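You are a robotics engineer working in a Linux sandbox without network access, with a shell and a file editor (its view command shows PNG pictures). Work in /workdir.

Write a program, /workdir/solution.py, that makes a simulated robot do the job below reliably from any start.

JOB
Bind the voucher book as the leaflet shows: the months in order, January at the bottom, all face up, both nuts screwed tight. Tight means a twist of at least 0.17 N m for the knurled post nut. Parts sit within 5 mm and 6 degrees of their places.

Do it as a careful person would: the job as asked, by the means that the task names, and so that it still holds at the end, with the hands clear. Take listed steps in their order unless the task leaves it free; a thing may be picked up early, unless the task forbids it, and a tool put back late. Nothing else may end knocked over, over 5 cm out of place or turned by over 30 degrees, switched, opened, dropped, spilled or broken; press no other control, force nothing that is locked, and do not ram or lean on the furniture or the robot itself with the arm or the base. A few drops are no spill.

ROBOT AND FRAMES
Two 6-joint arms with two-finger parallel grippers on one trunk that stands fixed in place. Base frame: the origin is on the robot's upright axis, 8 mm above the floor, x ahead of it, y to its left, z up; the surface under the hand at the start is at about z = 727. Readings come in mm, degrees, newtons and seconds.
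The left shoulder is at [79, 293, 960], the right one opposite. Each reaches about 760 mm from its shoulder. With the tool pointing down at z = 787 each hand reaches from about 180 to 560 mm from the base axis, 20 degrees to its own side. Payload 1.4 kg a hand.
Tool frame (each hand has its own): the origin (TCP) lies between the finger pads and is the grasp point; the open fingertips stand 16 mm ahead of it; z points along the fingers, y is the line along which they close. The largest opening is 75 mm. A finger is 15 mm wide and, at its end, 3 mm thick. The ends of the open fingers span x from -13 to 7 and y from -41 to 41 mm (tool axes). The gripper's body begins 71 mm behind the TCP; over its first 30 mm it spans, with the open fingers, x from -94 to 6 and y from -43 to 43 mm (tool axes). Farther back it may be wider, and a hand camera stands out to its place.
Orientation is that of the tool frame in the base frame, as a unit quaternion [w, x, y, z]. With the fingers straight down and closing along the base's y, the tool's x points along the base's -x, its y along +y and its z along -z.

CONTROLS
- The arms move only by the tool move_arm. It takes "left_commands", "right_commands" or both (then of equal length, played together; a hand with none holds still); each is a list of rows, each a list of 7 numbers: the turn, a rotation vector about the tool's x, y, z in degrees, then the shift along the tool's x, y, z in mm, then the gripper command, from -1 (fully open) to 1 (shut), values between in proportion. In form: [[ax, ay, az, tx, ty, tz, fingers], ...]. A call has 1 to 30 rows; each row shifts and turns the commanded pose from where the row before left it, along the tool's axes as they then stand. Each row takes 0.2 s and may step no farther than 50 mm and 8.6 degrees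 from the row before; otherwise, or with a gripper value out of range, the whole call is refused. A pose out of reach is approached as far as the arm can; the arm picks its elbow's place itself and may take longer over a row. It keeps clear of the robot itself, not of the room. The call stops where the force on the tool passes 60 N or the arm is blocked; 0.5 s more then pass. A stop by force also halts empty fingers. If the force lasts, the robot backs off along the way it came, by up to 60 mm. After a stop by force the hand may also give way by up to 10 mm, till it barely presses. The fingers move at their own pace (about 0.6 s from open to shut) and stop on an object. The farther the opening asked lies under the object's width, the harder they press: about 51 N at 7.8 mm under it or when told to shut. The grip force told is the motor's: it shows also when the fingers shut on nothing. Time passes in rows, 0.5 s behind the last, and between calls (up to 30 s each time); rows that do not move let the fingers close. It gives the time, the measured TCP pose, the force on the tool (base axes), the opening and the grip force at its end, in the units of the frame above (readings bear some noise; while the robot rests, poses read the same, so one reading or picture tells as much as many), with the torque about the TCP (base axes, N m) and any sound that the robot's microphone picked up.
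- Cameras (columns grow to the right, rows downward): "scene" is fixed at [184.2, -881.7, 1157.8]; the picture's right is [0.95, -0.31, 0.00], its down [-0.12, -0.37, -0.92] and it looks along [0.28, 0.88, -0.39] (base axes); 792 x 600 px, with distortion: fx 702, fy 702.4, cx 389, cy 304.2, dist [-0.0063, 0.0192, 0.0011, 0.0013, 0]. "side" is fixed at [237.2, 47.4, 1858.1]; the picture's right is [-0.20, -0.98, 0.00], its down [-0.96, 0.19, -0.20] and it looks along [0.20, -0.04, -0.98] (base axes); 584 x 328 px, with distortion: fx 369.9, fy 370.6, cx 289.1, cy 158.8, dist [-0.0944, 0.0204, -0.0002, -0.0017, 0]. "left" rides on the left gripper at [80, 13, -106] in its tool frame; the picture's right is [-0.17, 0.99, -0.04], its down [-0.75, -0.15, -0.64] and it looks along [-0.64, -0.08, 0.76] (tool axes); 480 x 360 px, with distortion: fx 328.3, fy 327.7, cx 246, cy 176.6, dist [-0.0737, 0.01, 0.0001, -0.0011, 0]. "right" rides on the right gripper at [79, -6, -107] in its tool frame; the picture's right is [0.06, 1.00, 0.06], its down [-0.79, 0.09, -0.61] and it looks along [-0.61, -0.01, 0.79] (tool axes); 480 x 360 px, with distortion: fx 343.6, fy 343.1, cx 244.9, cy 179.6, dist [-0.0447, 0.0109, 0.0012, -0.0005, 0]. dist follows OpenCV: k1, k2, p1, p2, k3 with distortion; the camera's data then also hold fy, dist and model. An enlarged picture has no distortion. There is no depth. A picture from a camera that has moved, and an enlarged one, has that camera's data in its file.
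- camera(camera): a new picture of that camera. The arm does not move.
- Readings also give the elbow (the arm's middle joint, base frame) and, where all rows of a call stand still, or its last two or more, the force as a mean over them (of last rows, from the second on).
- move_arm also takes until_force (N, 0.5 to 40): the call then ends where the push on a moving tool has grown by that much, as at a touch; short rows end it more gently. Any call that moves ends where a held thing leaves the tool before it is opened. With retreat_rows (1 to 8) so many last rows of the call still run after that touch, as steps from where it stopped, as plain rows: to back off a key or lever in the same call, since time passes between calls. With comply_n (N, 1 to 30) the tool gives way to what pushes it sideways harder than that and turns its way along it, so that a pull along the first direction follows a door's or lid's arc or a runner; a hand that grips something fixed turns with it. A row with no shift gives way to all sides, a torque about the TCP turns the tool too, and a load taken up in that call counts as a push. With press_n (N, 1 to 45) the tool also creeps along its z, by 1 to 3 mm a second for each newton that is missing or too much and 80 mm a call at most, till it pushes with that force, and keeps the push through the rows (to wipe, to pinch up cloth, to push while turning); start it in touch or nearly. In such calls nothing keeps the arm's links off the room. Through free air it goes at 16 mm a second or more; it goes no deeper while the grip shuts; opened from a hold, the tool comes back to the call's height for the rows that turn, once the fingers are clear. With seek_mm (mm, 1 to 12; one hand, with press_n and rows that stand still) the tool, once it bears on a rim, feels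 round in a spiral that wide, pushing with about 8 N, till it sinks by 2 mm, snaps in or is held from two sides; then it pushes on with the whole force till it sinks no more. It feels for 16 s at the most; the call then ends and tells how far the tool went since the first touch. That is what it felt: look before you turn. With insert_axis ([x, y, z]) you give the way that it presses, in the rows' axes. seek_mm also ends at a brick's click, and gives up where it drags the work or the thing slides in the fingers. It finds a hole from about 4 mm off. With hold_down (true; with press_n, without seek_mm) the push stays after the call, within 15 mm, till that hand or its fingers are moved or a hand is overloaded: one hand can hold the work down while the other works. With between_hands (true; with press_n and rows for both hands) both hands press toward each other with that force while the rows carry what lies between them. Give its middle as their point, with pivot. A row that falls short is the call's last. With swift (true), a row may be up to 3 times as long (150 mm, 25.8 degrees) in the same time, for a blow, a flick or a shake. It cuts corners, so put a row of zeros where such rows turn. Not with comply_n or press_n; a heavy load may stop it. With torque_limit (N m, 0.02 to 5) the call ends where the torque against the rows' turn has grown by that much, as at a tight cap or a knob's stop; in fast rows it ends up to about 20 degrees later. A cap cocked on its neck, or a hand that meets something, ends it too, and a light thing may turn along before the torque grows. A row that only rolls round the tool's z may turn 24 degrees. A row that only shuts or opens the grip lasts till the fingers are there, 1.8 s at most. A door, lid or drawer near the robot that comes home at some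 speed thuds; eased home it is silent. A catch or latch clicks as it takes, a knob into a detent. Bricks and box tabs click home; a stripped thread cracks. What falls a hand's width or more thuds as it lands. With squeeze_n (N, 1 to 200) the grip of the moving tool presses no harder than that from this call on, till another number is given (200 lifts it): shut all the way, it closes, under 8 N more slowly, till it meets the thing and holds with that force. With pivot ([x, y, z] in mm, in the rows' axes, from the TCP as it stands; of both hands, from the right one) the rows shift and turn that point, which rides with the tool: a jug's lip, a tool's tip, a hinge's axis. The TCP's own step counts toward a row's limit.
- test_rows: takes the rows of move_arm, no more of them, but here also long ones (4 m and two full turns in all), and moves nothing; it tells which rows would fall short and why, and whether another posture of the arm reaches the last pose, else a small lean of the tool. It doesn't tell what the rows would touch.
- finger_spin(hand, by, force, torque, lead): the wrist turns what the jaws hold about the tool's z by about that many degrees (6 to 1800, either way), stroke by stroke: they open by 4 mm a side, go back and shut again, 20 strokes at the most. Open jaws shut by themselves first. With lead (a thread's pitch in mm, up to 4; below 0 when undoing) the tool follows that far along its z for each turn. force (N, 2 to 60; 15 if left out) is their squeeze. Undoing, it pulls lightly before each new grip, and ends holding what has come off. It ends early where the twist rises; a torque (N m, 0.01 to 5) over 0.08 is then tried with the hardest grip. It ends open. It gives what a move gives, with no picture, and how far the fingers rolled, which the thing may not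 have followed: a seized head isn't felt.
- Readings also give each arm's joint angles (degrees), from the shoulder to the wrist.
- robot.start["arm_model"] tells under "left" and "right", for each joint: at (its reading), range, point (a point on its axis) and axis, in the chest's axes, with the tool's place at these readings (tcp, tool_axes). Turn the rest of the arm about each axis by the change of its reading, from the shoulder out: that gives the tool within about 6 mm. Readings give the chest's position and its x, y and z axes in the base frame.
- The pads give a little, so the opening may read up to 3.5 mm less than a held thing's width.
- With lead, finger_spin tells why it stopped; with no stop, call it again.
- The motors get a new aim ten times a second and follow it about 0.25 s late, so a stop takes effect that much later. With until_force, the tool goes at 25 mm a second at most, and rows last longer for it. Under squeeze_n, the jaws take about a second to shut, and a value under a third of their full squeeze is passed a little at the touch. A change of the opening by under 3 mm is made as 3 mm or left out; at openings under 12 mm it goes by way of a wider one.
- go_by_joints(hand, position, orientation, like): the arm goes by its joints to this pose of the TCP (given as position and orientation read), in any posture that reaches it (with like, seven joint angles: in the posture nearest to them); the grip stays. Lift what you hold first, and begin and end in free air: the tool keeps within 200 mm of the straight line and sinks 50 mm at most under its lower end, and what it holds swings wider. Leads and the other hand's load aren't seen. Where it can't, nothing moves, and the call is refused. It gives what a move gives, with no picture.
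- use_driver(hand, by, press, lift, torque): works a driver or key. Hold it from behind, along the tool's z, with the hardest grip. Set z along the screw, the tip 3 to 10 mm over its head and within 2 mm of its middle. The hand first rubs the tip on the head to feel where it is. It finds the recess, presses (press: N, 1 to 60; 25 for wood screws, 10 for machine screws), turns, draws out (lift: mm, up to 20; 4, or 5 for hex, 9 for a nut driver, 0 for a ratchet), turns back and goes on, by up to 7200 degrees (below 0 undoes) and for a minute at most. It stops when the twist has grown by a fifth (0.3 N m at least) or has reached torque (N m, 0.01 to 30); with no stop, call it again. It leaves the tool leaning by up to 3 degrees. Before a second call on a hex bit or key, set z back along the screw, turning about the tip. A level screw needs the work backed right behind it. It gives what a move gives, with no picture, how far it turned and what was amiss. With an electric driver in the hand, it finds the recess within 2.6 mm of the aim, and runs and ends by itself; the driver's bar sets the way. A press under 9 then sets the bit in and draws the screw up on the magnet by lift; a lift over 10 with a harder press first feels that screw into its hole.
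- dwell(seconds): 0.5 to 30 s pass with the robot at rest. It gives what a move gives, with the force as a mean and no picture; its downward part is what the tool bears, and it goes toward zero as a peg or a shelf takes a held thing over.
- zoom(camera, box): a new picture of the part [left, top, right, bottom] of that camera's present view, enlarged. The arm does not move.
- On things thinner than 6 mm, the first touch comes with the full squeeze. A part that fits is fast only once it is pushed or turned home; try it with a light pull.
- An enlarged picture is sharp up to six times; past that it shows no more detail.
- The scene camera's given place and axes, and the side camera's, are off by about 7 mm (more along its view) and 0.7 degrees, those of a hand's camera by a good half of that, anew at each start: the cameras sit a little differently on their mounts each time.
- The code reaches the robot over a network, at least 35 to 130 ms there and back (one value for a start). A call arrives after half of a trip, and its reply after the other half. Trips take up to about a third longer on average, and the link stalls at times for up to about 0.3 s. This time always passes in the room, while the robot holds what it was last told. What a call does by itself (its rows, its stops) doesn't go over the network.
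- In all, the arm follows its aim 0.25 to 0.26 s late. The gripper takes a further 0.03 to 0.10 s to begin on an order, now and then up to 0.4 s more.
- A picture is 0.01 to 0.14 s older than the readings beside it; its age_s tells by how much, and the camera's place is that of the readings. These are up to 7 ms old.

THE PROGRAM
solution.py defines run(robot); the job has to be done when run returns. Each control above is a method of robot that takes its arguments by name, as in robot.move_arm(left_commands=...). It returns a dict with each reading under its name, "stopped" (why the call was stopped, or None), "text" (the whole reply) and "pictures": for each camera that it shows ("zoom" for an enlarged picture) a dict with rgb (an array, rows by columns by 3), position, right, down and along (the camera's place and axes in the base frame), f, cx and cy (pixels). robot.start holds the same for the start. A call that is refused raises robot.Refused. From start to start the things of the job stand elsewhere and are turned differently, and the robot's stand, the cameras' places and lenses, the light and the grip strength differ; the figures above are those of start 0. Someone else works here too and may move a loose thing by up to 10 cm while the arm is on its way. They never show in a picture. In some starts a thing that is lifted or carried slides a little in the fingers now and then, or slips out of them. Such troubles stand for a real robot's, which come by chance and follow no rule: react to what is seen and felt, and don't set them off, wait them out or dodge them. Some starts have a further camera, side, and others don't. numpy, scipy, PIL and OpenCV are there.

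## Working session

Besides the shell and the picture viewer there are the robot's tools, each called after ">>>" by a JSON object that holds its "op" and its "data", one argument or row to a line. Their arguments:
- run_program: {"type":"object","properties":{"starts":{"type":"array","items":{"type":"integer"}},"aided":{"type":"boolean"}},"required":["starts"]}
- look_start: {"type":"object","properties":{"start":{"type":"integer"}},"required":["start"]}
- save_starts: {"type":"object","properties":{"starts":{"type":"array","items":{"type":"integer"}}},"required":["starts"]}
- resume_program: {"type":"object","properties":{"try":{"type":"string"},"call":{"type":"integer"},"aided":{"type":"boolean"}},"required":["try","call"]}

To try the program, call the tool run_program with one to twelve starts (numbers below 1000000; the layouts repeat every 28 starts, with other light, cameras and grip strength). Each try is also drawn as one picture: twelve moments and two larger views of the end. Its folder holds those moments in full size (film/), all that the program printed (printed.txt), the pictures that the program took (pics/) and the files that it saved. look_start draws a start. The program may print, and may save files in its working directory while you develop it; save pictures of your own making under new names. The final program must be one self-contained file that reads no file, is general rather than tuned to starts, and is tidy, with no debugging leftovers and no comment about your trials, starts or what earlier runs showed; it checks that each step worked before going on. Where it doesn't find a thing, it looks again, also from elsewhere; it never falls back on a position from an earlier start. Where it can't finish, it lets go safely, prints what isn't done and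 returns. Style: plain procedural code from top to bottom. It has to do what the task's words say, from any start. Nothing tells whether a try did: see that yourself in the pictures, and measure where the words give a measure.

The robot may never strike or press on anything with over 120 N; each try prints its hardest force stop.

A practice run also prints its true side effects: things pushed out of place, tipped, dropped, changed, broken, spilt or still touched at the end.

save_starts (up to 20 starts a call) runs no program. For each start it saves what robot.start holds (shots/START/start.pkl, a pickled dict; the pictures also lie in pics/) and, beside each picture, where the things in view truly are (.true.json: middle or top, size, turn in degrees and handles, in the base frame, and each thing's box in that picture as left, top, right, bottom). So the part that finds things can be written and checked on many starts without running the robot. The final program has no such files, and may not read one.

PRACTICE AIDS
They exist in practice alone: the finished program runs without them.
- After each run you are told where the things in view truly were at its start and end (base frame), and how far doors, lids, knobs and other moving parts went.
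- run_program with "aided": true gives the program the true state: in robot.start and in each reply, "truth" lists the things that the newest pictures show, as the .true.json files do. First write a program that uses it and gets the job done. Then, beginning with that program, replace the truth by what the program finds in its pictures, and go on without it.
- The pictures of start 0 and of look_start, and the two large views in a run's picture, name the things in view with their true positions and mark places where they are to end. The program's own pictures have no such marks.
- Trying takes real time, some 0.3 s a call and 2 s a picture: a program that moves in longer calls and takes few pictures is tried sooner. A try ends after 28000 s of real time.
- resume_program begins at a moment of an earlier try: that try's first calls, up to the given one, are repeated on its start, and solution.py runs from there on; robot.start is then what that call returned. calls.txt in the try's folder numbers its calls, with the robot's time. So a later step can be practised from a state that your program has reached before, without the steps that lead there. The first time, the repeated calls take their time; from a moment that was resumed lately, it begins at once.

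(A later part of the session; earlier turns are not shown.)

```bash
cd /workdir && cat src/h_look.py src/i_act.py
```

```text
# ---------------------------------------------------------------- looking

def survey(w, nudge=0.0):
    """Pictures of the whole table from both hands."""
    pictures = []
    for hand in HANDS:
        use(w, hand)
        travel(w, hand, park_pose(w, hand), FULL_OPENING)
        for pose in survey_poses(w, hand, nudge):
            follow(w, hand, swing(w[hand], aimed(w, hand), pose) + [pose])
            pictures.append(snap(w, hand))
    return pictures


def view_pose(w, hand, pose, distance):
    """A pose from which the hand's camera looks at a part as steeply and freely as it can."""
    arm, boxes, mount = w[hand], room(w), w[hand]["mount"]
    focus = apply(mount, np.array([0, -0.17, 1]) * distance)
    free = free_view(arm["lens"], mount, FULL_OPENING)
    ring = apply(pose, [(x, y, 0) for x in (-62, -30, 0, 30, 72) for y in (-28, 0, 28)])
    inward, options = bearing(arm["base"] - pose[:3, 3]), []
    for turn, pitch, lean in itertools.product(range(-120, 121, 20), (30, 15, 0, -15), range(0, 51, 10)):
        tool = tool_pose(pose[:3, 3], inward + turn, 0, math.copysign(lean, turn)) @ frame(rot(y=pitch)) @ frame(None, -focus)
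        camera = tool @ mount
        slant = math.degrees(math.acos((camera[2, 3] - pose[2, 3]) / norm(camera[:3, 3] - pose[:3, 3])))
        hidden = 1 - sample(free, pixels(arm["lens"], apply(inv(camera), ring))).mean()
        options.append((max(slant, 12) + 60 * hidden + 0.06 * norm(rotvec(inv(tool) @ aimed(w, hand))), tool))
    for _, tool in sorted(options, key=lambda option: option[0]):
        if slack(arm, tool) > 4 and clearance(w, hand, boxes, tool, FULL_OPENING) > 18:
            return tool
    return park_pose(w, hand) if distance > 400 else view_pose(w, hand, pose, distance + 50)


def by_the_posts(w, pose, reach=90):
    return norm(pose[:2, 3] - w["parts"]["back"][:2, 3]) < reach


def on_posts(w, picture, name):
    """Looks for a part on the posts by its print, and notes its pose if it is there."""
    kind, depth = kind_of(name), (POSTS[0, 2] - stack_height(w)) * w["scale"]
    guesses = [seat(w, kind, height) @ frame(rot(droop, 0, turn))
               for height in np.arange(-depth, 4, 4) for droop in (0, 14) for turn in (-3, 0, 3)]
    score, pose = find_print(picture, kind, w["scale"], w["prints"][name], guesses)
    log("PRINT", name, round(float(score), 2), difference(w["parts"][name], pose))
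    if score > SAME_PRINT:
        w["parts"][name] = pose
    return score > SAME_PRINT


def is_part(w, picture, name, found):
    """Whether a fit shows this very part."""
    kind, pose, scale = kind_of(name), found["pose"], w["scale"]
    if any(kind_of(other) == kind and other != name and norm((pose - at)[:3, 3]) < 18 for other, at in w["parts"].items()):
        return False
    if kind in PRINTED and by_the_posts(w, pose, 50):
        return name in w["prints"] and find_print(picture, kind, scale, w["prints"][name], [pose])[0] > SAME_PRINT
    if kind == "nut":
        return True
    if found["score"] < 0.7 or pose[2, 3] > w["table"] + 45 and not by_the_posts(w, pose, 50):
        return False
    if kind == "bundle":
        costs, unmoved = month_costs([picture], pose, scale), norm((pose - w["parts"][name])[:2, 3]) < 25
        return costs[MONTHS.index(name)] <= min(costs.min(), 2.5) + unmoved
    return True


def recognise(w, picture, name, reach, turn=None):
    """Looks for a part round its last place, and notes its pose and its print if it is there."""
    kind, last, scale = kind_of(name), w["parts"][name], w["scale"]
    if name in w["prints"] and by_the_posts(w, last, 60) and on_posts(w, picture, name):
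        return True
    yaws = None if turn is None or kind == "nut" else bearing(last[:3, 0]) + np.arange(-turn, turn + 1, 3)
    lifts = [0]
    if kind == "nut":
        lifts += [(SIZE["back"][2] + stack_height(w) + over_bar) * scale for over_bar in (-SIZE["bar"][2], 3)]
    if name in LAYERS:
        others = [-3, 10, *range(stack_height(w) + 7, 130 * by_the_posts(w, last), 12)]
        lifts = [last[2, 3] - resting(w, kind)]
        lifts += [lift * scale for lift in others if abs(lift * scale - lifts[0]) > 5]
    for lift in lifts:
        for found in candidates(w, [picture], kind, (*last[:2, 3], resting(w, kind) + lift), reach, 5, yaws):
            if is_part(w, picture, name, found):
                log("SEEN", name, round(found["score"], 2), difference(last, found["pose"]))
                w["parts"][name] = found["pose"]
                if kind in PRINTED and (name not in w["prints"] or min(found["score"], found["seen"]) > 0.8):
                    w["prints"][name] = relief(picture, kind, scale, found["pose"])
                return True
    return False


def wide_views(w, hand, pose):
    """Pictures of the surroundings of a pose, one after the other."""
    for step in ((0, 0, 0), (-50, 80, 0), (50, 80, 0), (50, -80, 0), (-50, -80, 0)):
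        travel(w, hand, view_pose(w, hand, shifted(pose, step), 300), FULL_OPENING)
        yield snap(w, hand)


def look(w, hand, name, tool=None):
    """Finds a loose part from close by; if it has gone, searches round its place and then the whole table."""
    use(w, hand)
    for _ in range(3):
        last = w["parts"][name]
        travel(w, hand, view_pose(w, hand, last, 195) if tool is None else tool, FULL_OPENING)
        close, tool = snap(w, hand), None
        if recognise(w, close, name, 40, 24) or recognise(w, close, name, 130):
            if norm(w["parts"][name][:3, 3] - last[:3, 3]) < 35:
                for other in neighbours(w, name, 125):
                    if sample(close["free"], project(close, apply(w["parts"][other], corners(kind_of(other), 1)))).sum() > 2:
                        recognise(w, close, other, 50, 30)
                return
        elif not any(recognise(w, picture, name, 190) for picture in wide_views(w, hand, last)):
            w["surveys"] += 1
            if w["surveys"] <= MOST_SURVEYS:
                w["parts"].update(find_parts(w, survey(w), [part for part in ORDER if part not in w["bound"]]))
            break
    raise RuntimeError(f"{name} wasn't where it had been")


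def find_book(w, picture):
    """Looks for the book by the topmost print or by its bare back, and notes its pose if it is there."""
    printed, scale = [name for name in w["bound"] if name in w["prints"]], w["scale"]
    if not printed:
        return recognise(w, picture, "back", 130)
    kind, height = kind_of(printed[-1]), sum(SIZE[kind_of(name)][2] for name in printed) * scale
    top = shifted(w["parts"]["back"], height * UP)
    guesses = [pose @ turn for _, pose in search([picture], kind, scale, top[:3, 3], 130) for turn in (np.eye(4), HALF_TURN)]
    score, pose = find_print(picture, kind, scale, w["prints"][printed[-1]], guesses + [top])
    log("BOOK", round(float(score), 2), difference(top, pose))
    if score > 0.8:
        w["parts"]["back"] = levelled(pose, np.clip(top[2, 3], pose[2, 3] - 2, pose[2, 3] + 4) - height)
    return score > 0.8


def off_its_post(w, name):
    return w["parts"][name][:3, 3] - post_tips(w)[NUTS.index(name)]


def on_its_post(w, name):
    return off_its_post(w, name)[2] > 0 and norm(off_its_post(w, name)[:2]) < 15


def look_at_book(w):
    """Finds the book anew; the nuts that are on it go along."""
    mounted = [name for name in NUTS if name in w["bound"] or on_its_post(w, name)]
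    use(w, BINDER)
    for _ in range(3):
        last = w["parts"]["back"]
        top = shifted(last, stack_height(w) * w["scale"] * UP)
        travel(w, BINDER, view_pose(w, BINDER, top, 300 - stack_height(w)), FULL_OPENING)
        if not any(find_book(w, picture) for picture in itertools.chain([snap(w, BINDER)], wide_views(w, BINDER, top))):
            break
        for name in mounted:
            w["parts"][name] = shifted(w["parts"][name], -off_its_post(w, name) * (1, 1, 0))
        if norm((w["parts"]["back"] - last)[:3, 3]) < 30:
            return
    raise RuntimeError("the book isn't to be seen")


# ---------------------------------------------------------------- moving parts on the table

def width_of(w, name):
    return (5.7 if name == "back" else SIZE[kind_of(name)][1]) * w["scale"]


def holds(w, hand, name):
    return -5.5 < opening(w, hand) - width_of(w, name) < 3 and w["reply"][hand + "_finger_force"] > 1.0


def bear(w, hand, least, most):
    """Moves the tool up or down till it presses on what is under it with between least and most newtons."""
    for _ in range(5):
        force = w["reply"][hand + "_wrist_force"][2]
        if least <= force <= most:
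            return
        straight(w, hand, shifted(aimed(w, hand), np.clip((force - (least + most) / 2) / 3.5, -5, 4) * UP))


def take(w, hand, name, grip):
    """Grips a part lightly, with the fingertips barely touching the table."""
    arm, kind, tool, width = w[hand], kind_of(name), w["parts"][name] @ grip, width_of(w, name)
    travel(w, hand, shifted(tool, LIFT * UP), spread(w, kind))
    straight(w, hand, shifted(tool, 14 * UP))
    trim(w, hand)
    straight(w, hand, shifted(tool, -DIG[kind] * UP), 6)
    bear(w, hand, -3, 3.2)
    fingers(w, hand, max(0, width - BITE[kind]), squeeze_n=SQUEEZE[kind])
    log("GRIP", name, hand, round(opening(w, hand) / w["scale"], 1), w["reply"][hand + "_finger_force"], (here(w, hand) - tool)[:3, 3], round(grip[2, 0], 2))
    for share in (0.65, 0.55, 0.45):
        if kind not in PRINTED or abs(opening(w, hand) - width) < 1.3:
            break
        bowed = opening(w, hand) < width
        fingers(w, hand, width + 5, squeeze_n=15)
        fingers(w, hand, width - BITE[kind], squeeze_n=SQUEEZE[kind] * (share if bowed else 1.5))
        log("GRIP AGAIN", round(opening(w, hand) / w["scale"], 1), w["reply"][hand + "_finger_force"])
    if not holds(w, hand, name):
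        raise RuntimeError(f"the fingers missed {name}")
    arm.update(load=name, held=inv(grip))


def pick(w, hand, name, grip):
    take(w, hand, name, grip)
    over_posts = post_tips(w)[0, 2] + 20 - w["parts"][name][2, 3]
    among_posts = name != "back" and by_the_posts(w, w["parts"][name], 60)
    straight(w, hand, shifted(w["parts"][name] @ grip, max(LIFT, over_posts * among_posts) * UP), 12)


def let_go(w, hand):
    """Opens the fingers and notes where that leaves the part."""
    arm, name = w[hand], w[hand]["load"]
    w["parts"][name], arm["load"] = levelled(here(w, hand) @ arm["held"], resting(w, kind_of(name))), None
    fingers(w, hand, spread(w, kind_of(name)))


def rise(w, hand, height=LIFT):
    straight(w, hand, raised(w[hand], aimed(w, hand), aimed(w, hand)[2, 3] + height), 20)


def put(w, hand, spot):
    tool = spot @ inv(w[hand]["held"])
    travel(w, hand, shifted(tool, LIFT * UP))
    straight(w, hand, tool, 8)
    let_go(w, hand)
    rise(w, hand)


def carry(w, hand, name, grip, spot):
    pick(w, hand, name, grip)
    put(w, hand, spot)


def drag(w, hand, name, grip, spot):
    take(w, hand, name, grip)
    straight(w, hand, shifted(spot @ grip, 3 * UP), 10)
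    let_go(w, hand)
    rise(w, hand)


def push(w, hand, name, way, end, press):
    fingers(w, hand, 0, squeeze_n=200)
    travel(w, hand, shifted(way[0], LIFT * UP))
    straight(w, hand, shifted(way[0], 14 * UP))
    trim(w, hand)
    w["parts"][name] = end
    straight(w, hand, shifted(way[0], -press * UP), 6)
    for pose in way[1:]:
        straight(w, hand, shifted(pose, -press * UP), 6)
        trim(w, hand, 0.3, (1, 1, 0))
    straight(w, hand, shifted(way[-1], 0.5 * (way[-2] - way[-1])[:3, 3] + 6 * UP))
    rise(w, hand)
    trim(w, hand)


# ---------------------------------------------------------------- binding

def see_load(w):
    """Measures how the part sits in the binding hand."""
    arm, picture = w[BINDER], snap(w, BINDER)
    kind, results = kind_of(arm["load"]), []
    for slide, turn in ((0, 0), (-7, 0), (7, 0), (0, 12), (0, -12), (-14, 0), (14, 0)):
        result = {"pose": picture["tool"] @ arm["held"] @ frame(rot(y=turn), (slide, 0, 0))}
        for _ in range(2):
            result = fit([picture], kind, w["scale"], result["pose"], 4, 4)
        results.append((min(result["score"], result["groups"][4:].max()), result["pose"]))
        if results[-1][0] > 0.85:
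            break
    score, pose = max(results, key=lambda rated: rated[0])
    log("HELD", round(score, 2), difference(picture["tool"] @ arm["held"], pose))
    if score < 0.6:
        raise RuntimeError(f"{arm['load']} sits badly in the fingers")
    arm["held"] = inv(picture["tool"]) @ pose
    return picture


def post_tips(w):
    return apply(w["parts"]["back"], POSTS * w["scale"])


def seat(w, kind, height):
    """The pose of a part whose holes are in line with the posts, with its underside at a height over their tips."""
    book, scale = w["parts"]["back"], w["scale"]
    return book @ frame(None, (0, (POSTS[0, 1] - HOLES[kind][0][1]) * scale, (POSTS[0, 2] + SIZE[kind][2]) * scale + height))


def peek_pose(w):
    """The pose nearest to threading from which both tips show past the fingers and the held part."""
    arm, name = w[BINDER], w[BINDER]["load"]
    free = free_view(arm["lens"], arm["mount"], opening(w, BINDER))
    for low, high in blocks(w, name):
        box = apply(inv(arm["mount"]) @ arm["held"], np.array(list(itertools.product(*zip(low, high)))) * w["scale"])
        cv2.fillConvexPoly(free, cv2.convexHull(pixels(arm["lens"], box).round().astype(np.int32)), 0)
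    rings = np.array([tip + 7 * rot(z=angle)[:, 0] for tip in post_tips(w) for angle in range(0, 360, 45)])
    steps = [hinge("z", turn, (x, y, 0)) for turn in range(-25, 11, 5) for x in range(-60, 61, 6) for y in range(-70, 31, 5)]
    for step in sorted(steps, key=lambda step: norm(apply(step, POSTS) - POSTS).sum()):
        tool = seat(w, kind_of(name), 12) @ step @ inv(arm["held"])
        if sample(free, pixels(arm["lens"], apply(inv(tool @ arm["mount"]), rings))).min() > 0.9 and slack(arm, tool) > 0:
            return tool
    raise RuntimeError("the posts can't be seen past the part")


def close_up(w, picture, point):
    """An enlarged picture round a point that the binding hand's camera sees."""
    half = np.array([60, 45])
    middle = np.clip(project(picture, point), half, picture["rgb"].shape[1::-1] - half)
    return snap(w, BINDER, (*middle - half, *middle + half))


def see_tips(w, picture):
    """Corrects the book's pose from the tips of its posts; their spacing tells how far away they are."""
    found = [find_tip(close_up(w, picture, guess), guess, w["scale"]) for guess in post_tips(w)]
    (near, far), scores = zip(*found)
    eye, stretch = picture["camera"][:3, 3], norm(POSTS[1] - POSTS[0]) * w["scale"] / norm(far - near)
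    log("TIPS", np.array([near, far] - post_tips(w))[:, :2].ravel(), np.array(scores), round(80 / stretch, 1))
    if min(scores) < 0.27 or abs(stretch - 1) > 0.035:
        return False
    middle = eye + stretch * ((near + far) / 2 - eye)
    w["parts"]["back"] = hinge("z", bearing(far - near), middle) @ frame(None, -POSTS.mean(0) * w["scale"])
    return True


def hole_offsets(w):
    """Where the lower ends of the held part's holes are, from the tips of the posts."""
    holes = hole_points(w, kind_of(w[BINDER]["load"]), 1)
    return apply(here(w, BINDER) @ w[BINDER]["held"], holes) - post_tips(w)


def feel_down(w, tool, depth, radius):
    """Lowers the tool in small circles, so that a hole that is a little off finds its post."""
    circles = [shifted(tool, radius * math.sin(math.pi * share) ** 0.5 * rot(z=900 * share)[:, 0] - depth * share * UP)
               for share in np.linspace(0.05, 0.999, 18)]
    follow(w, BINDER, circles)


def thread(w, name):
    """Brings the holes of the held part over both posts; tells whether that worked."""
    arm, kind = w[BINDER], kind_of(name)
    travel(w, BINDER, shifted(peek_pose(w), 16 * UP))
    for retry in range(4):
        if retry == 0:
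            see_load(w)
        straight(w, BINDER, peek_pose(w), 15)
        trim(w, BINDER)
        if not see_tips(w, see_load(w)):
            return False
        for height in (8, 5, 3):
            straight(w, BINDER, seat(w, kind, height) @ inv(arm["held"]), 15)
            trim(w, BINDER, 0.5)
        log("OVER", hole_offsets(w).ravel())
        feel_down(w, seat(w, kind, 2) @ inv(arm["held"]), 7, 1.2 + 0.5 * retry)
        see_load(w)
        log("DOWN", hole_offsets(w).ravel())
        if hole_offsets(w)[:, 2].max() < -1.5:
            feel_down(w, seat(w, kind, -5) @ inv(arm["held"]), 9, 0.8)
            see_load(w)
            log("DEEP", hole_offsets(w).ravel())
            if hole_offsets(w)[:, 2].max() < -9.5:
                return True
        straight(w, BINDER, shifted(aimed(w, BINDER), (12 - hole_offsets(w)[:, 2].min()) * UP), 5)
    return False


def height_on_posts(w, name):
    """How far over its place on the stack a part is, at each of its holes; None if it isn't on both posts."""
    kind = kind_of(name)
    holes = apply(inv(w["parts"]["back"]) @ w["parts"][name], np.pad(HOLES[kind], ((0, 0), (0, 1))) * w["scale"]) / w["scale"]
    holes = holes[holes[:, 0].argsort()] - SIZE[kind][2] * UP
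    if norm((holes - POSTS)[:, :2]).max() > 7:
        return None
    return holes[:, 2] - stack_height(w)


def in_place(w, name):
    heights = height_on_posts(w, name)
    log("HEIGHTS", heights)
    return heights is not None and heights.mean() < 3.5 and heights.max() < 6


def press_down(w, name):
    """Pushes a part that hangs on the posts down with the shut fingers, beginning at its higher end."""
    book, scale, heights = w["parts"]["back"], w["scale"], height_on_posts(w, name)
    top = POSTS[heights.argmax()] * (0.6, 1, 1) + 20 * UP
    bottom = (0, POSTS[0, 1], max(stack_height(w) + SIZE[kind_of(name)][2] - 2, POSTS[0, 2] - 62))
    ways = [[book @ tool_pose(np.multiply(point, scale), heading) @ frame(None, (0, 0, -16)) for point in (top, bottom)]
            for heading in (-90, 90)]
    start, end = max(ways, key=lambda way: slack(w[BINDER], way[0]))
    use(w, BINDER)
    fingers(w, BINDER, 0, squeeze_n=200)
    travel(w, BINDER, start)
    w["parts"][name] = shifted(w["parts"][name], -heights.mean() * scale * UP)
    straight(w, BINDER, end, 5, until_force=35)
    straight(w, BINDER, shifted(end, (start[2, 3] - end[2, 3]) * UP))


def lay_on(w, name):
    """Threads the held part, leads it down the posts, lets go and tells whether it lies on the stack."""
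    arm, kind = w[BINDER], kind_of(name)
    if not thread(w, name):
        free_hands(w)
        look_at_book(w)
        return False
    room_left = (POSTS[0, 2] - stack_height(w)) * w["scale"]
    depth = min(room_left - 2, 60)
    # A part that slips here is on the posts already and is best left to slide down them.
    attempt(w, straight, BINDER, seat(w, kind, -depth) @ inv(arm["held"]), 6)
    let_go(w, BINDER)
    w["parts"][name] = seat(w, kind, -room_left)
    rise(w, BINDER, depth + 24)
    return recognise(w, snap(w, BINDER), name, 14, 6) and in_place(w, name)
```

```bash
cd /workdir && cat src/ii_nuts.py src/j_run.py; cat full_dev.py harness.py S L
```

```text
# ---------------------------------------------------------------- the nuts

def see_nut(w, picture, guess, reach):
    """The pose of a nut near the fingers, and the enlarged picture that it is taken from."""
    for pose in [pose for _, pose in search([picture], "nut", w["scale"], guess[:3, 3], reach, most=2)] + [guess]:
        enlarged = close_up(w, picture, pose[:3, 3] - 5 * UP)
        for _ in range(2):
            result = fit([enlarged], "nut", w["scale"], pose, 1, 1.5)
            pose = result["pose"]
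        log("NUT", round(result["score"], 2), (pose - guess)[:3, 3], (inv(picture["tool"]) @ pose)[:3, 3])
        if result["score"] > 0.65:
            return pose, enlarged
    raise RuntimeError("the nut isn't between the fingers")


def held_upright(w):
    """Whether the held nut has its collar down, which leaves its top plain between the bore and the rim."""
    picture = snap(w, BINDER)
    pose, enlarged = see_nut(w, picture, picture["tool"] @ w[BINDER]["held"], 9)
    spokes = np.array([np.outer(np.arange(5, 10, 0.5), rot(z=angle)[:, 0]) for angle in range(0, 360, 10)])
    tones = sample(cv2.GaussianBlur(enlarged["tone"], (0, 0), 1.5), project(enlarged, apply(pose, spokes * w["scale"])))
    return np.median(np.abs(np.diff(tones.mean(2))).max(1)) < 0.13


def turn_over(w, name):
    """Takes the held nut to a free spot and rolls it over there, gripping it anew while it stands on its rim."""
    boxes, now = room(w, name), aimed(w, BINDER)

    def tool(spot, pitch, height):
        return tool_pose((*spot[:2, 3], w["table"] + height), bearing(spot[:3, 0]), pitch) @ frame(None, (0, 0, -9))

    w["turns"] += 1
    spot = free_spot(w, name, lambda spot: norm(difference(now, tool(spot, 0, 0))) + abs(spot[0, 3] - 480),
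                     lambda spot: all(can_grip(w, BINDER, name, tool(spot, pitch, 9), boxes, 8) for pitch in (30, 0, -47)))
    if spot is None:
        raise RuntimeError("there is no room to turn the nut over")
    travel(w, BINDER, tool(spot, 0, LIFT + 9))
    straight(w, BINDER, tool(spot, 0, 8), 8)
    w["parts"][name], w[BINDER]["load"] = spot, None
    for before, after in ((8, 12.5), (12, 11)):
        fingers(w, BINDER, width_of(w, name) + 8)
        straight(w, BINDER, tool(spot, 30, before))
        fingers(w, BINDER, 0)
        follow(w, BINDER, line(tool(spot, 30, 22), tool(spot, -47, 22)) + [tool(spot, -47, after)])
    fingers(w, BINDER, spread(w, "nut"))
    rise(w, BINDER)


def turned(w, pose, angle):
    """The tool's pose after it has turned a nut clockwise by an angle."""
    return frame(rot(z=-angle) @ pose[:3, :3], pose[:3, 3] - angle / 360 * LEAD * w["scale"] * UP)


def over_post(w, name, height, angle=0.0):
    """The tool's pose that has the held nut at a height over its post, and turned clockwise by an angle."""
    tool = nut_pose(w, post_tips(w)[NUTS.index(name)], STROKE / 2 - angle)
    underside = apply(tool @ w[BINDER]["held"], -SIZE["nut"][2] * w["scale"] * UP)
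    return shifted(tool, tool[:3, 3] + height * UP - underside)


def start_nut(w, name):
    """Sets the held nut on its post, gives it half a turn and tries by a light pull whether the thread has taken."""
    arm, post = w[BINDER], NUTS.index(name)
    if w["turns"] < MOST_TURNS and not held_upright(w):
        turn_over(w, name)
        return False
    travel(w, BINDER, over_post(w, name, 22))
    for retry in range(4):
        straight(w, BINDER, over_post(w, name, 30), 5)
        free_pull = -w["reply"][BINDER + "_wrist_force"][2]
        picture, guess = snap(w, BINDER), post_tips(w)[post]
        arm["held"] = inv(picture["tool"]) @ see_nut(w, picture, picture["tool"] @ arm["held"], 9)[0]
        tip, score = find_tip(close_up(w, picture, guess), guess, w["scale"])
        log("TIP", tip - guess, round(score, 2))
        if score < 0.27:
            break
        w["parts"]["back"] = shifted(w["parts"]["back"], tip - guess)
        for height in (18, 11, 7, 4.5):
            straight(w, BINDER, over_post(w, name, height), 15)
            trim(w, BINDER, 0.5)
        log("OVER", hole_offsets(w)[post])
        feel_down(w, over_post(w, name, 3), 6 + retry, 1.2 + 0.5 * retry)
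        bear(w, BINDER, 4, 10)
        log("DOWN", hole_offsets(w)[post], w["reply"][BINDER + "_wrist_force"][2])
        pressed = (aimed(w, BINDER) - over_post(w, name, 0))[2, 3] - LEAD / 2
        follow(w, BINDER, [over_post(w, name, pressed, angle) for angle in range(12, STROKE + 1, 12)], swift=True)
        for lift in (4, 6, 8, 10):
            straight(w, BINDER, over_post(w, name, pressed + lift, STROKE), 2)
            log("PULL", free_pull, w["reply"][BINDER + "_wrist_force"][2], hole_offsets(w)[post])
            if -w["reply"][BINDER + "_wrist_force"][2] > free_pull + 2.2:
                straight(w, BINDER, over_post(w, name, pressed + 2, STROKE), 3)
                seated = here(w, BINDER) @ arm["held"]
                let_go(w, BINDER)
                w["parts"][name] = frame(None, seated[:3, 3])
                return True
        rise(w, BINDER, 16)
        follow(w, BINDER, [over_post(w, name, 22, angle) for angle in range(STROKE, -1, -20)], swift=True)
    free_hands(w)
    look_at_book(w)
    return False


def reach_for_nut(w, name):
    """Brings the open fingers round a nut on its post, turned back for a stroke, and gives the tool's pose there."""
    def tool():
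        return nut_pose(w, w["parts"][name][:3, 3] + 5.5 * UP, STROKE / 2)

    if norm(aimed(w, BINDER)[:3, 3] - tool()[:3, 3]) > 15:
        look_at_book(w)
        travel(w, BINDER, shifted(tool(), 22 * UP), spread(w, "nut"))
        w["parts"][name] = see_nut(w, snap(w, BINDER), w["parts"][name], 25)[0]
    back = STROKE / 2 - wrap(bearing(aimed(w, BINDER)[:3, 0]) - bearing(tool()[:3, 0]) + STROKE / 2)
    angles = np.linspace(back, 0, 2 + int(abs(back) / 21))[1:]
    follow(w, BINDER, [aimed(w, BINDER)] + [turned(w, tool(), angle) for angle in angles], spread(w, "nut"), swift=True)
    for _ in range(3):
        step = (see_nut(w, snap(w, BINDER), w["parts"][name], 25)[0] - w["parts"][name])[:3, 3]
        w["parts"][name] = shifted(w["parts"][name], step / 2 if norm(step) < 4 else step)
        w["parts"]["back"] = shifted(w["parts"]["back"], off_its_post(w, name) * (1, 1, 0))
        if norm(step) < 4:
            break
        straight(w, BINDER, tool())
    return tool()


def tighten(w, name):
    """Turns a nut in small steps, pressing the book to the table; tells whether the twist was reached."""
    straight(w, BINDER, turned(w, reach_for_nut(w, name), 28))
    fingers(w, BINDER, 0, squeeze_n=200)
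    free = aimed(w, BINDER)
    bear(w, BINDER, 17, 30)
    pressed = aimed(w, BINDER)
    for angle in range(7, 120, 7):
        follow(w, BINDER, [turned(w, pressed, angle)])
        twist = w["reply"][BINDER + "_moment"][2]
        if twist > TWIST:
            break
    log("TWIST", twist, angle)
    follow(w, BINDER, [turned(w, free, angle - 6)] * 3, spread(w, "nut"))
    if twist > TWIST:
        rise(w, BINDER)
    return twist > TWIST


def screw_down(w, name):
    """Turns a nut down its thread, bearing on it so that the book stays put; tells whether it is tight on the bar."""
    free_strokes = 0
    for _ in range(24):
        tool = reach_for_nut(w, name)
        gap = (w["parts"][name] - w["parts"]["back"])[2, 3] - (stack_height(w) + SIZE["nut"][2]) * w["scale"]
        log("GAP", round(gap, 1))
        stroke = [turned(w, shifted(tool, -(5 if angle < STROKE else 0) * UP), angle) for angle in range(0, STROKE + 1, 20)]
        if not follow(w, BINDER, [aimed(w, BINDER)] + stroke, 0, swift=True, squeeze_n=SQUEEZE["nut"], torque_limit=0.12):
            w["parts"][name] = turned(w, w["parts"][name], STROKE)
            free_strokes += 1
        elif (gap < 4 or free_strokes > 6) and tighten(w, name):
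            return True
    return False

# ---------------------------------------------------------------- the job

def prepare(w, pictures):
    """Adds a survey to the pictures, calibrates the arms and finds the parts; tells whether all were found."""
    names = ("back",) + ORDER
    pictures += survey(w, 25 if pictures else 0)
    if adjust(w, pictures):
        w["parts"] = find_parts(w, pictures, names)
        rack = rack_under(w, w["parts"])
        if rack is not None:
            w["parts"]["rack"] = rack
    return all(name in w["parts"] for name in names)


def advance(w, name):
    """Takes the next step toward binding a part, after a fresh look; tells whether the part is in its place."""
    if name in LAYERS and by_the_posts(w, w["parts"][name], 60):
        look(w, BINDER, name, seat(w, "bundle", 30) @ binding_grasps(w, "bundle")[0])
        if in_place(w, name):
            return True
        if height_on_posts(w, name) is not None:
            press_down(w, name)
            return False
    if name in NUTS:
        look_at_book(w)
        if by_the_posts(w, w["parts"][name], 70):
            look(w, BINDER, name)
        if on_its_post(w, name):
            return screw_down(w, name)
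    deed, hand, part, plan = next_step(w, name)
    for first in (True, False):
        look(w, hand, part, shifted(w["parts"][part] @ plan[0], 55 * UP) if deed == "bind" else None)
        seen = hand, part
        deed, hand, part, plan = next_step(w, name, HANDS if first else [hand])
        if seen == (hand, part):
            break
    else:
        return False
    log("STEP", part, deed, hand)
    if deed == "bind":
        pick(w, hand, name, *plan)
        return start_nut(w, name) and screw_down(w, name) if name in NUTS else lay_on(w, name)
    if deed == "look":
        raise RuntimeError(f"there is no way to get at {name}")
    {"carry": carry, "drag": drag, "push": push}[deed](w, hand, part, *plan)
    if part == "back":
        look_at_book(w)
        return suits_binding(w, w["parts"]["back"])
    return False


def free_hands(w):
    """Lifts the hands clear and puts down what they still hold."""
    for hand in HANDS:
        arm = w[hand]
        if arm["load"] and not holds(w, hand, arm["load"]):
            let_go(w, hand)
        elif not arm["load"] and opening(w, hand) > 3 and w["reply"][hand + "_finger_force"] > 1:
            fingers(w, hand, min(FULL_OPENING, opening(w, hand) + 15), squeeze_n=200)
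        height = 175 if "back" not in w["parts"] or by_the_posts(w, aimed(w, hand), 80) else 70
        rise(w, hand, max(0, w["table"] + height - aimed(w, hand)[2, 3]))
        if arm["load"]:
            name, grip, now, boxes = arm["load"], inv(arm["held"]), aimed(w, hand) @ arm["held"], room(w, arm["load"])
            spot = free_spot(w, name, lambda spot: norm(difference(now, spot)),
                             lambda spot: can_grip(w, hand, name, spot @ grip, boxes, 10))
            put(w, hand, w["parts"][name] if spot is None else spot)
    return True


def attempt(w, action, *arguments):
    """Tells whether an action succeeded, or gives None if it ended in a mishap."""
    try:
        return bool(action(w, *arguments))
    except (RuntimeError, w["robot"].Refused) as mishap:
        log("MISHAP", mishap)
        w["mishap"] = str(mishap)
        return None


def insist(w, times, action, *arguments):
    """Repeats an action till it succeeds, and frees the hands after each mishap."""
    for _ in range(times):
        checkpoint(w, arguments)
        outcome = attempt(w, action, *arguments)
        if outcome:
            return True
        if outcome is None and not any(attempt(w, free_hands) for _ in range(4)):
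            break
    return False


def withdraw(w):
    free_hands(w)
    for hand in HANDS:
        use(w, hand)
    return True


def bind(w):
    """Builds the book from the back up; gives what is left to do."""
    if not w["bound"] and not insist(w, MOST_STEPS, advance, "back"):
        return "the back isn't within reach, so nothing is bound"
    for name in ORDER[len(w["bound"]):]:
        if not insist(w, MOST_STEPS, advance, name):
            return "not bound are " + ", ".join(ORDER[len(w["bound"]):])
        if name in LAYERS:
            del w["parts"][name]
        w["bound"].append(name)
    # The second nut presses the bundles together, which takes the load off the first.
    return None if insist(w, 5, tighten, NUTS[0]) else "the first nut may be loose"


def run(robot):
    w = begin(robot)
    if insist(w, 2, prepare, []):
        undone = bind(w)
    else:
        undone = "nothing is bound; not found are " + ", ".join(name for name in ("back",) + ORDER if name not in w["parts"])
    if not insist(w, 2, withdraw):
        print("The hands couldn't be withdrawn.")
    print(f"Not done: {undone}. Last mishap: {w['mishap']}." if undone else "The book is bound and both nuts are tight.")
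import sys; sys.path.insert(0,'/workdir')
from harness import *
def run(robot):
    m.run(Logged(robot))
"""Development wrapper: logs every call, keeps truth, writes checkpoints."""
from dev import *
import traceback
LOG=[None]
def log(*a):
    if LOG[0] is None: LOG[0]=open('log.txt','w')
    print(*a,file=LOG[0],flush=True)
class Logged:
    def __init__(s,robot,n=0):
        LOG[0]=None
        s.r=robot; s.start=robot.start; s.Refused=robot.Refused; s.n=n; s.T={}; s.raw={}; s.note(robot.start)
    def note(s,rep):
        if rep.get('truth'):
            s.last=rep['truth']
            s.T.update(things(rep['truth']))
            s.raw.update({(t['name'].split()[0].capitalize() if 'bundle' in t['name'] else t['name'].split()[-1]):dict(t,n=s.n) for t in rep['truth']})
    def __getattr__(s,name):
        def call(**k):
            rep=getattr(s.r,name)(**k); s.n+=1; s.note(rep)
            if name in('camera','zoom'): log(f'  #{s.n} {name} {k}'); return rep
            hs=[h for h in m.HANDS if h+'_commands' in k or k.get('hand')==h] or m.HANDS
            o={a:b for a,b in k.items() if 'commands' not in a}
            for h in hs:
                if h+'_position' in rep:
                    log(f"  #{s.n} t={rep['clock']:.1f} {name} {h[0]} n={len(k.get(h+'_commands',[]))} {o or ''} p={rep[h+'_position']} F={rep.get(h+'_mean force',rep[h+'_wrist_force'])} M={rep[h+'_moment']} gap={rep[h+'_opening']} grip={rep[h+'_finger_force']} {rep['stopped'] or ''}",{a:b for a,b in rep.items() if not a.startswith(('left_','right_','chest','left joints','right joints','stopped')) and a not in('stopped','text','clock','pictures','truth')} or '')
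            if name!='move_arm': log('     ',[l for l in rep['text'].split('\n') if not l.startswith(('left_','right_','chest','clock'))])
            return rep
        return call
def save(x,name): pickle.dump(x,open(name,'wb'))
def tr(robot,n):
    t=robot.raw.get(n); return None if t is None else (n,t['n'],t['centre'],t['yaw'],t['tilt'],t['foot_top_z'])
m.log=log
def after_survey(robot,s):
    import t10
    w,pics,T=None,None,None
    st,pics,T=pickle.load(open(f'/workdir/runs/007_start{s}/survey.pkl','rb'))
    w=pickle.load(open(f'/workdir/runs/007_start{s}/w.pkl','rb')); w0=m.begin(Fake(st))
    for h in m.HANDS: w[h]['aim']=m.to_read(w0[h],m.park_pose(w0,h))
    w['robot']=Logged(robot,72); w['reply']=robot.start
    return w,[fat(p,w) for p in pics],T
def checkpoint(w,name):
    R=w['robot'];log('CK',R.n,str(name)[:22].replace(chr(10),''),round(time.time()-T0));save({k:v for k,v in w.items() if k not in('robot','reply')},f'ck{R.n}.pkl')
T0=time.time()
m.checkpoint=checkpoint
if not hasattr(m,'snap0'):
    m.snap0=m.snap
    def snap(w,hand,box=None):
        p=m.snap0(w,hand,box);os.makedirs('p',exist_ok=True);q=slim(p);q['n']=w['robot'].n;save(q,f"p/{q['n']}.pkl");return p
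    m.snap=snap
def from_ck(robot,run,n):
    w=pickle.load(open(glob.glob(f'/workdir/runs/{run}*/ck{n}.pkl')[0],'rb'));w['robot']=Logged(robot,n);w['reply']=robot.start;w.setdefault('surveys',0);w.setdefault('turns',0);w.setdefault('mishap','');w.setdefault('prints',{});return w
def surveyed(robot,s):
    w,pics,T=after_survey(robot,s);st=pickle.load(open(f'/workdir/runs/007_start{s}/survey.pkl','rb'))[0];w0=m.begin(Fake(st))
    for h in m.HANDS: w[h]={**w0[h],**w[h]}
    w['bound']=[];w['parts']['rack']=m.rack_under(w,w['parts']);return w
#!/bin/bash
d=$(ls -d /workdir/runs/* | tail -1); [ -n "$1" ] && d=$(ls -d /workdir/runs/$1 | tail -1)
sed 's/  */ /g; s/\[ /[/g' $d/log.txt | grep -E "^[A-Z]|stopped|out of reach|sound|heard" | cut -c1-${W:-170}
#!/bin/bash
d=$(ls -d /workdir/runs/* | tail -1); [ -n "$1" ] && d=$(ls -d /workdir/runs/$1 | tail -1)
sed 's/  */ /g; s/move_arm //; s/M=\[[^]]*\]//' $d/log.txt | grep -v -E "camera|zoom" | cut -c1-${W:-220}
```

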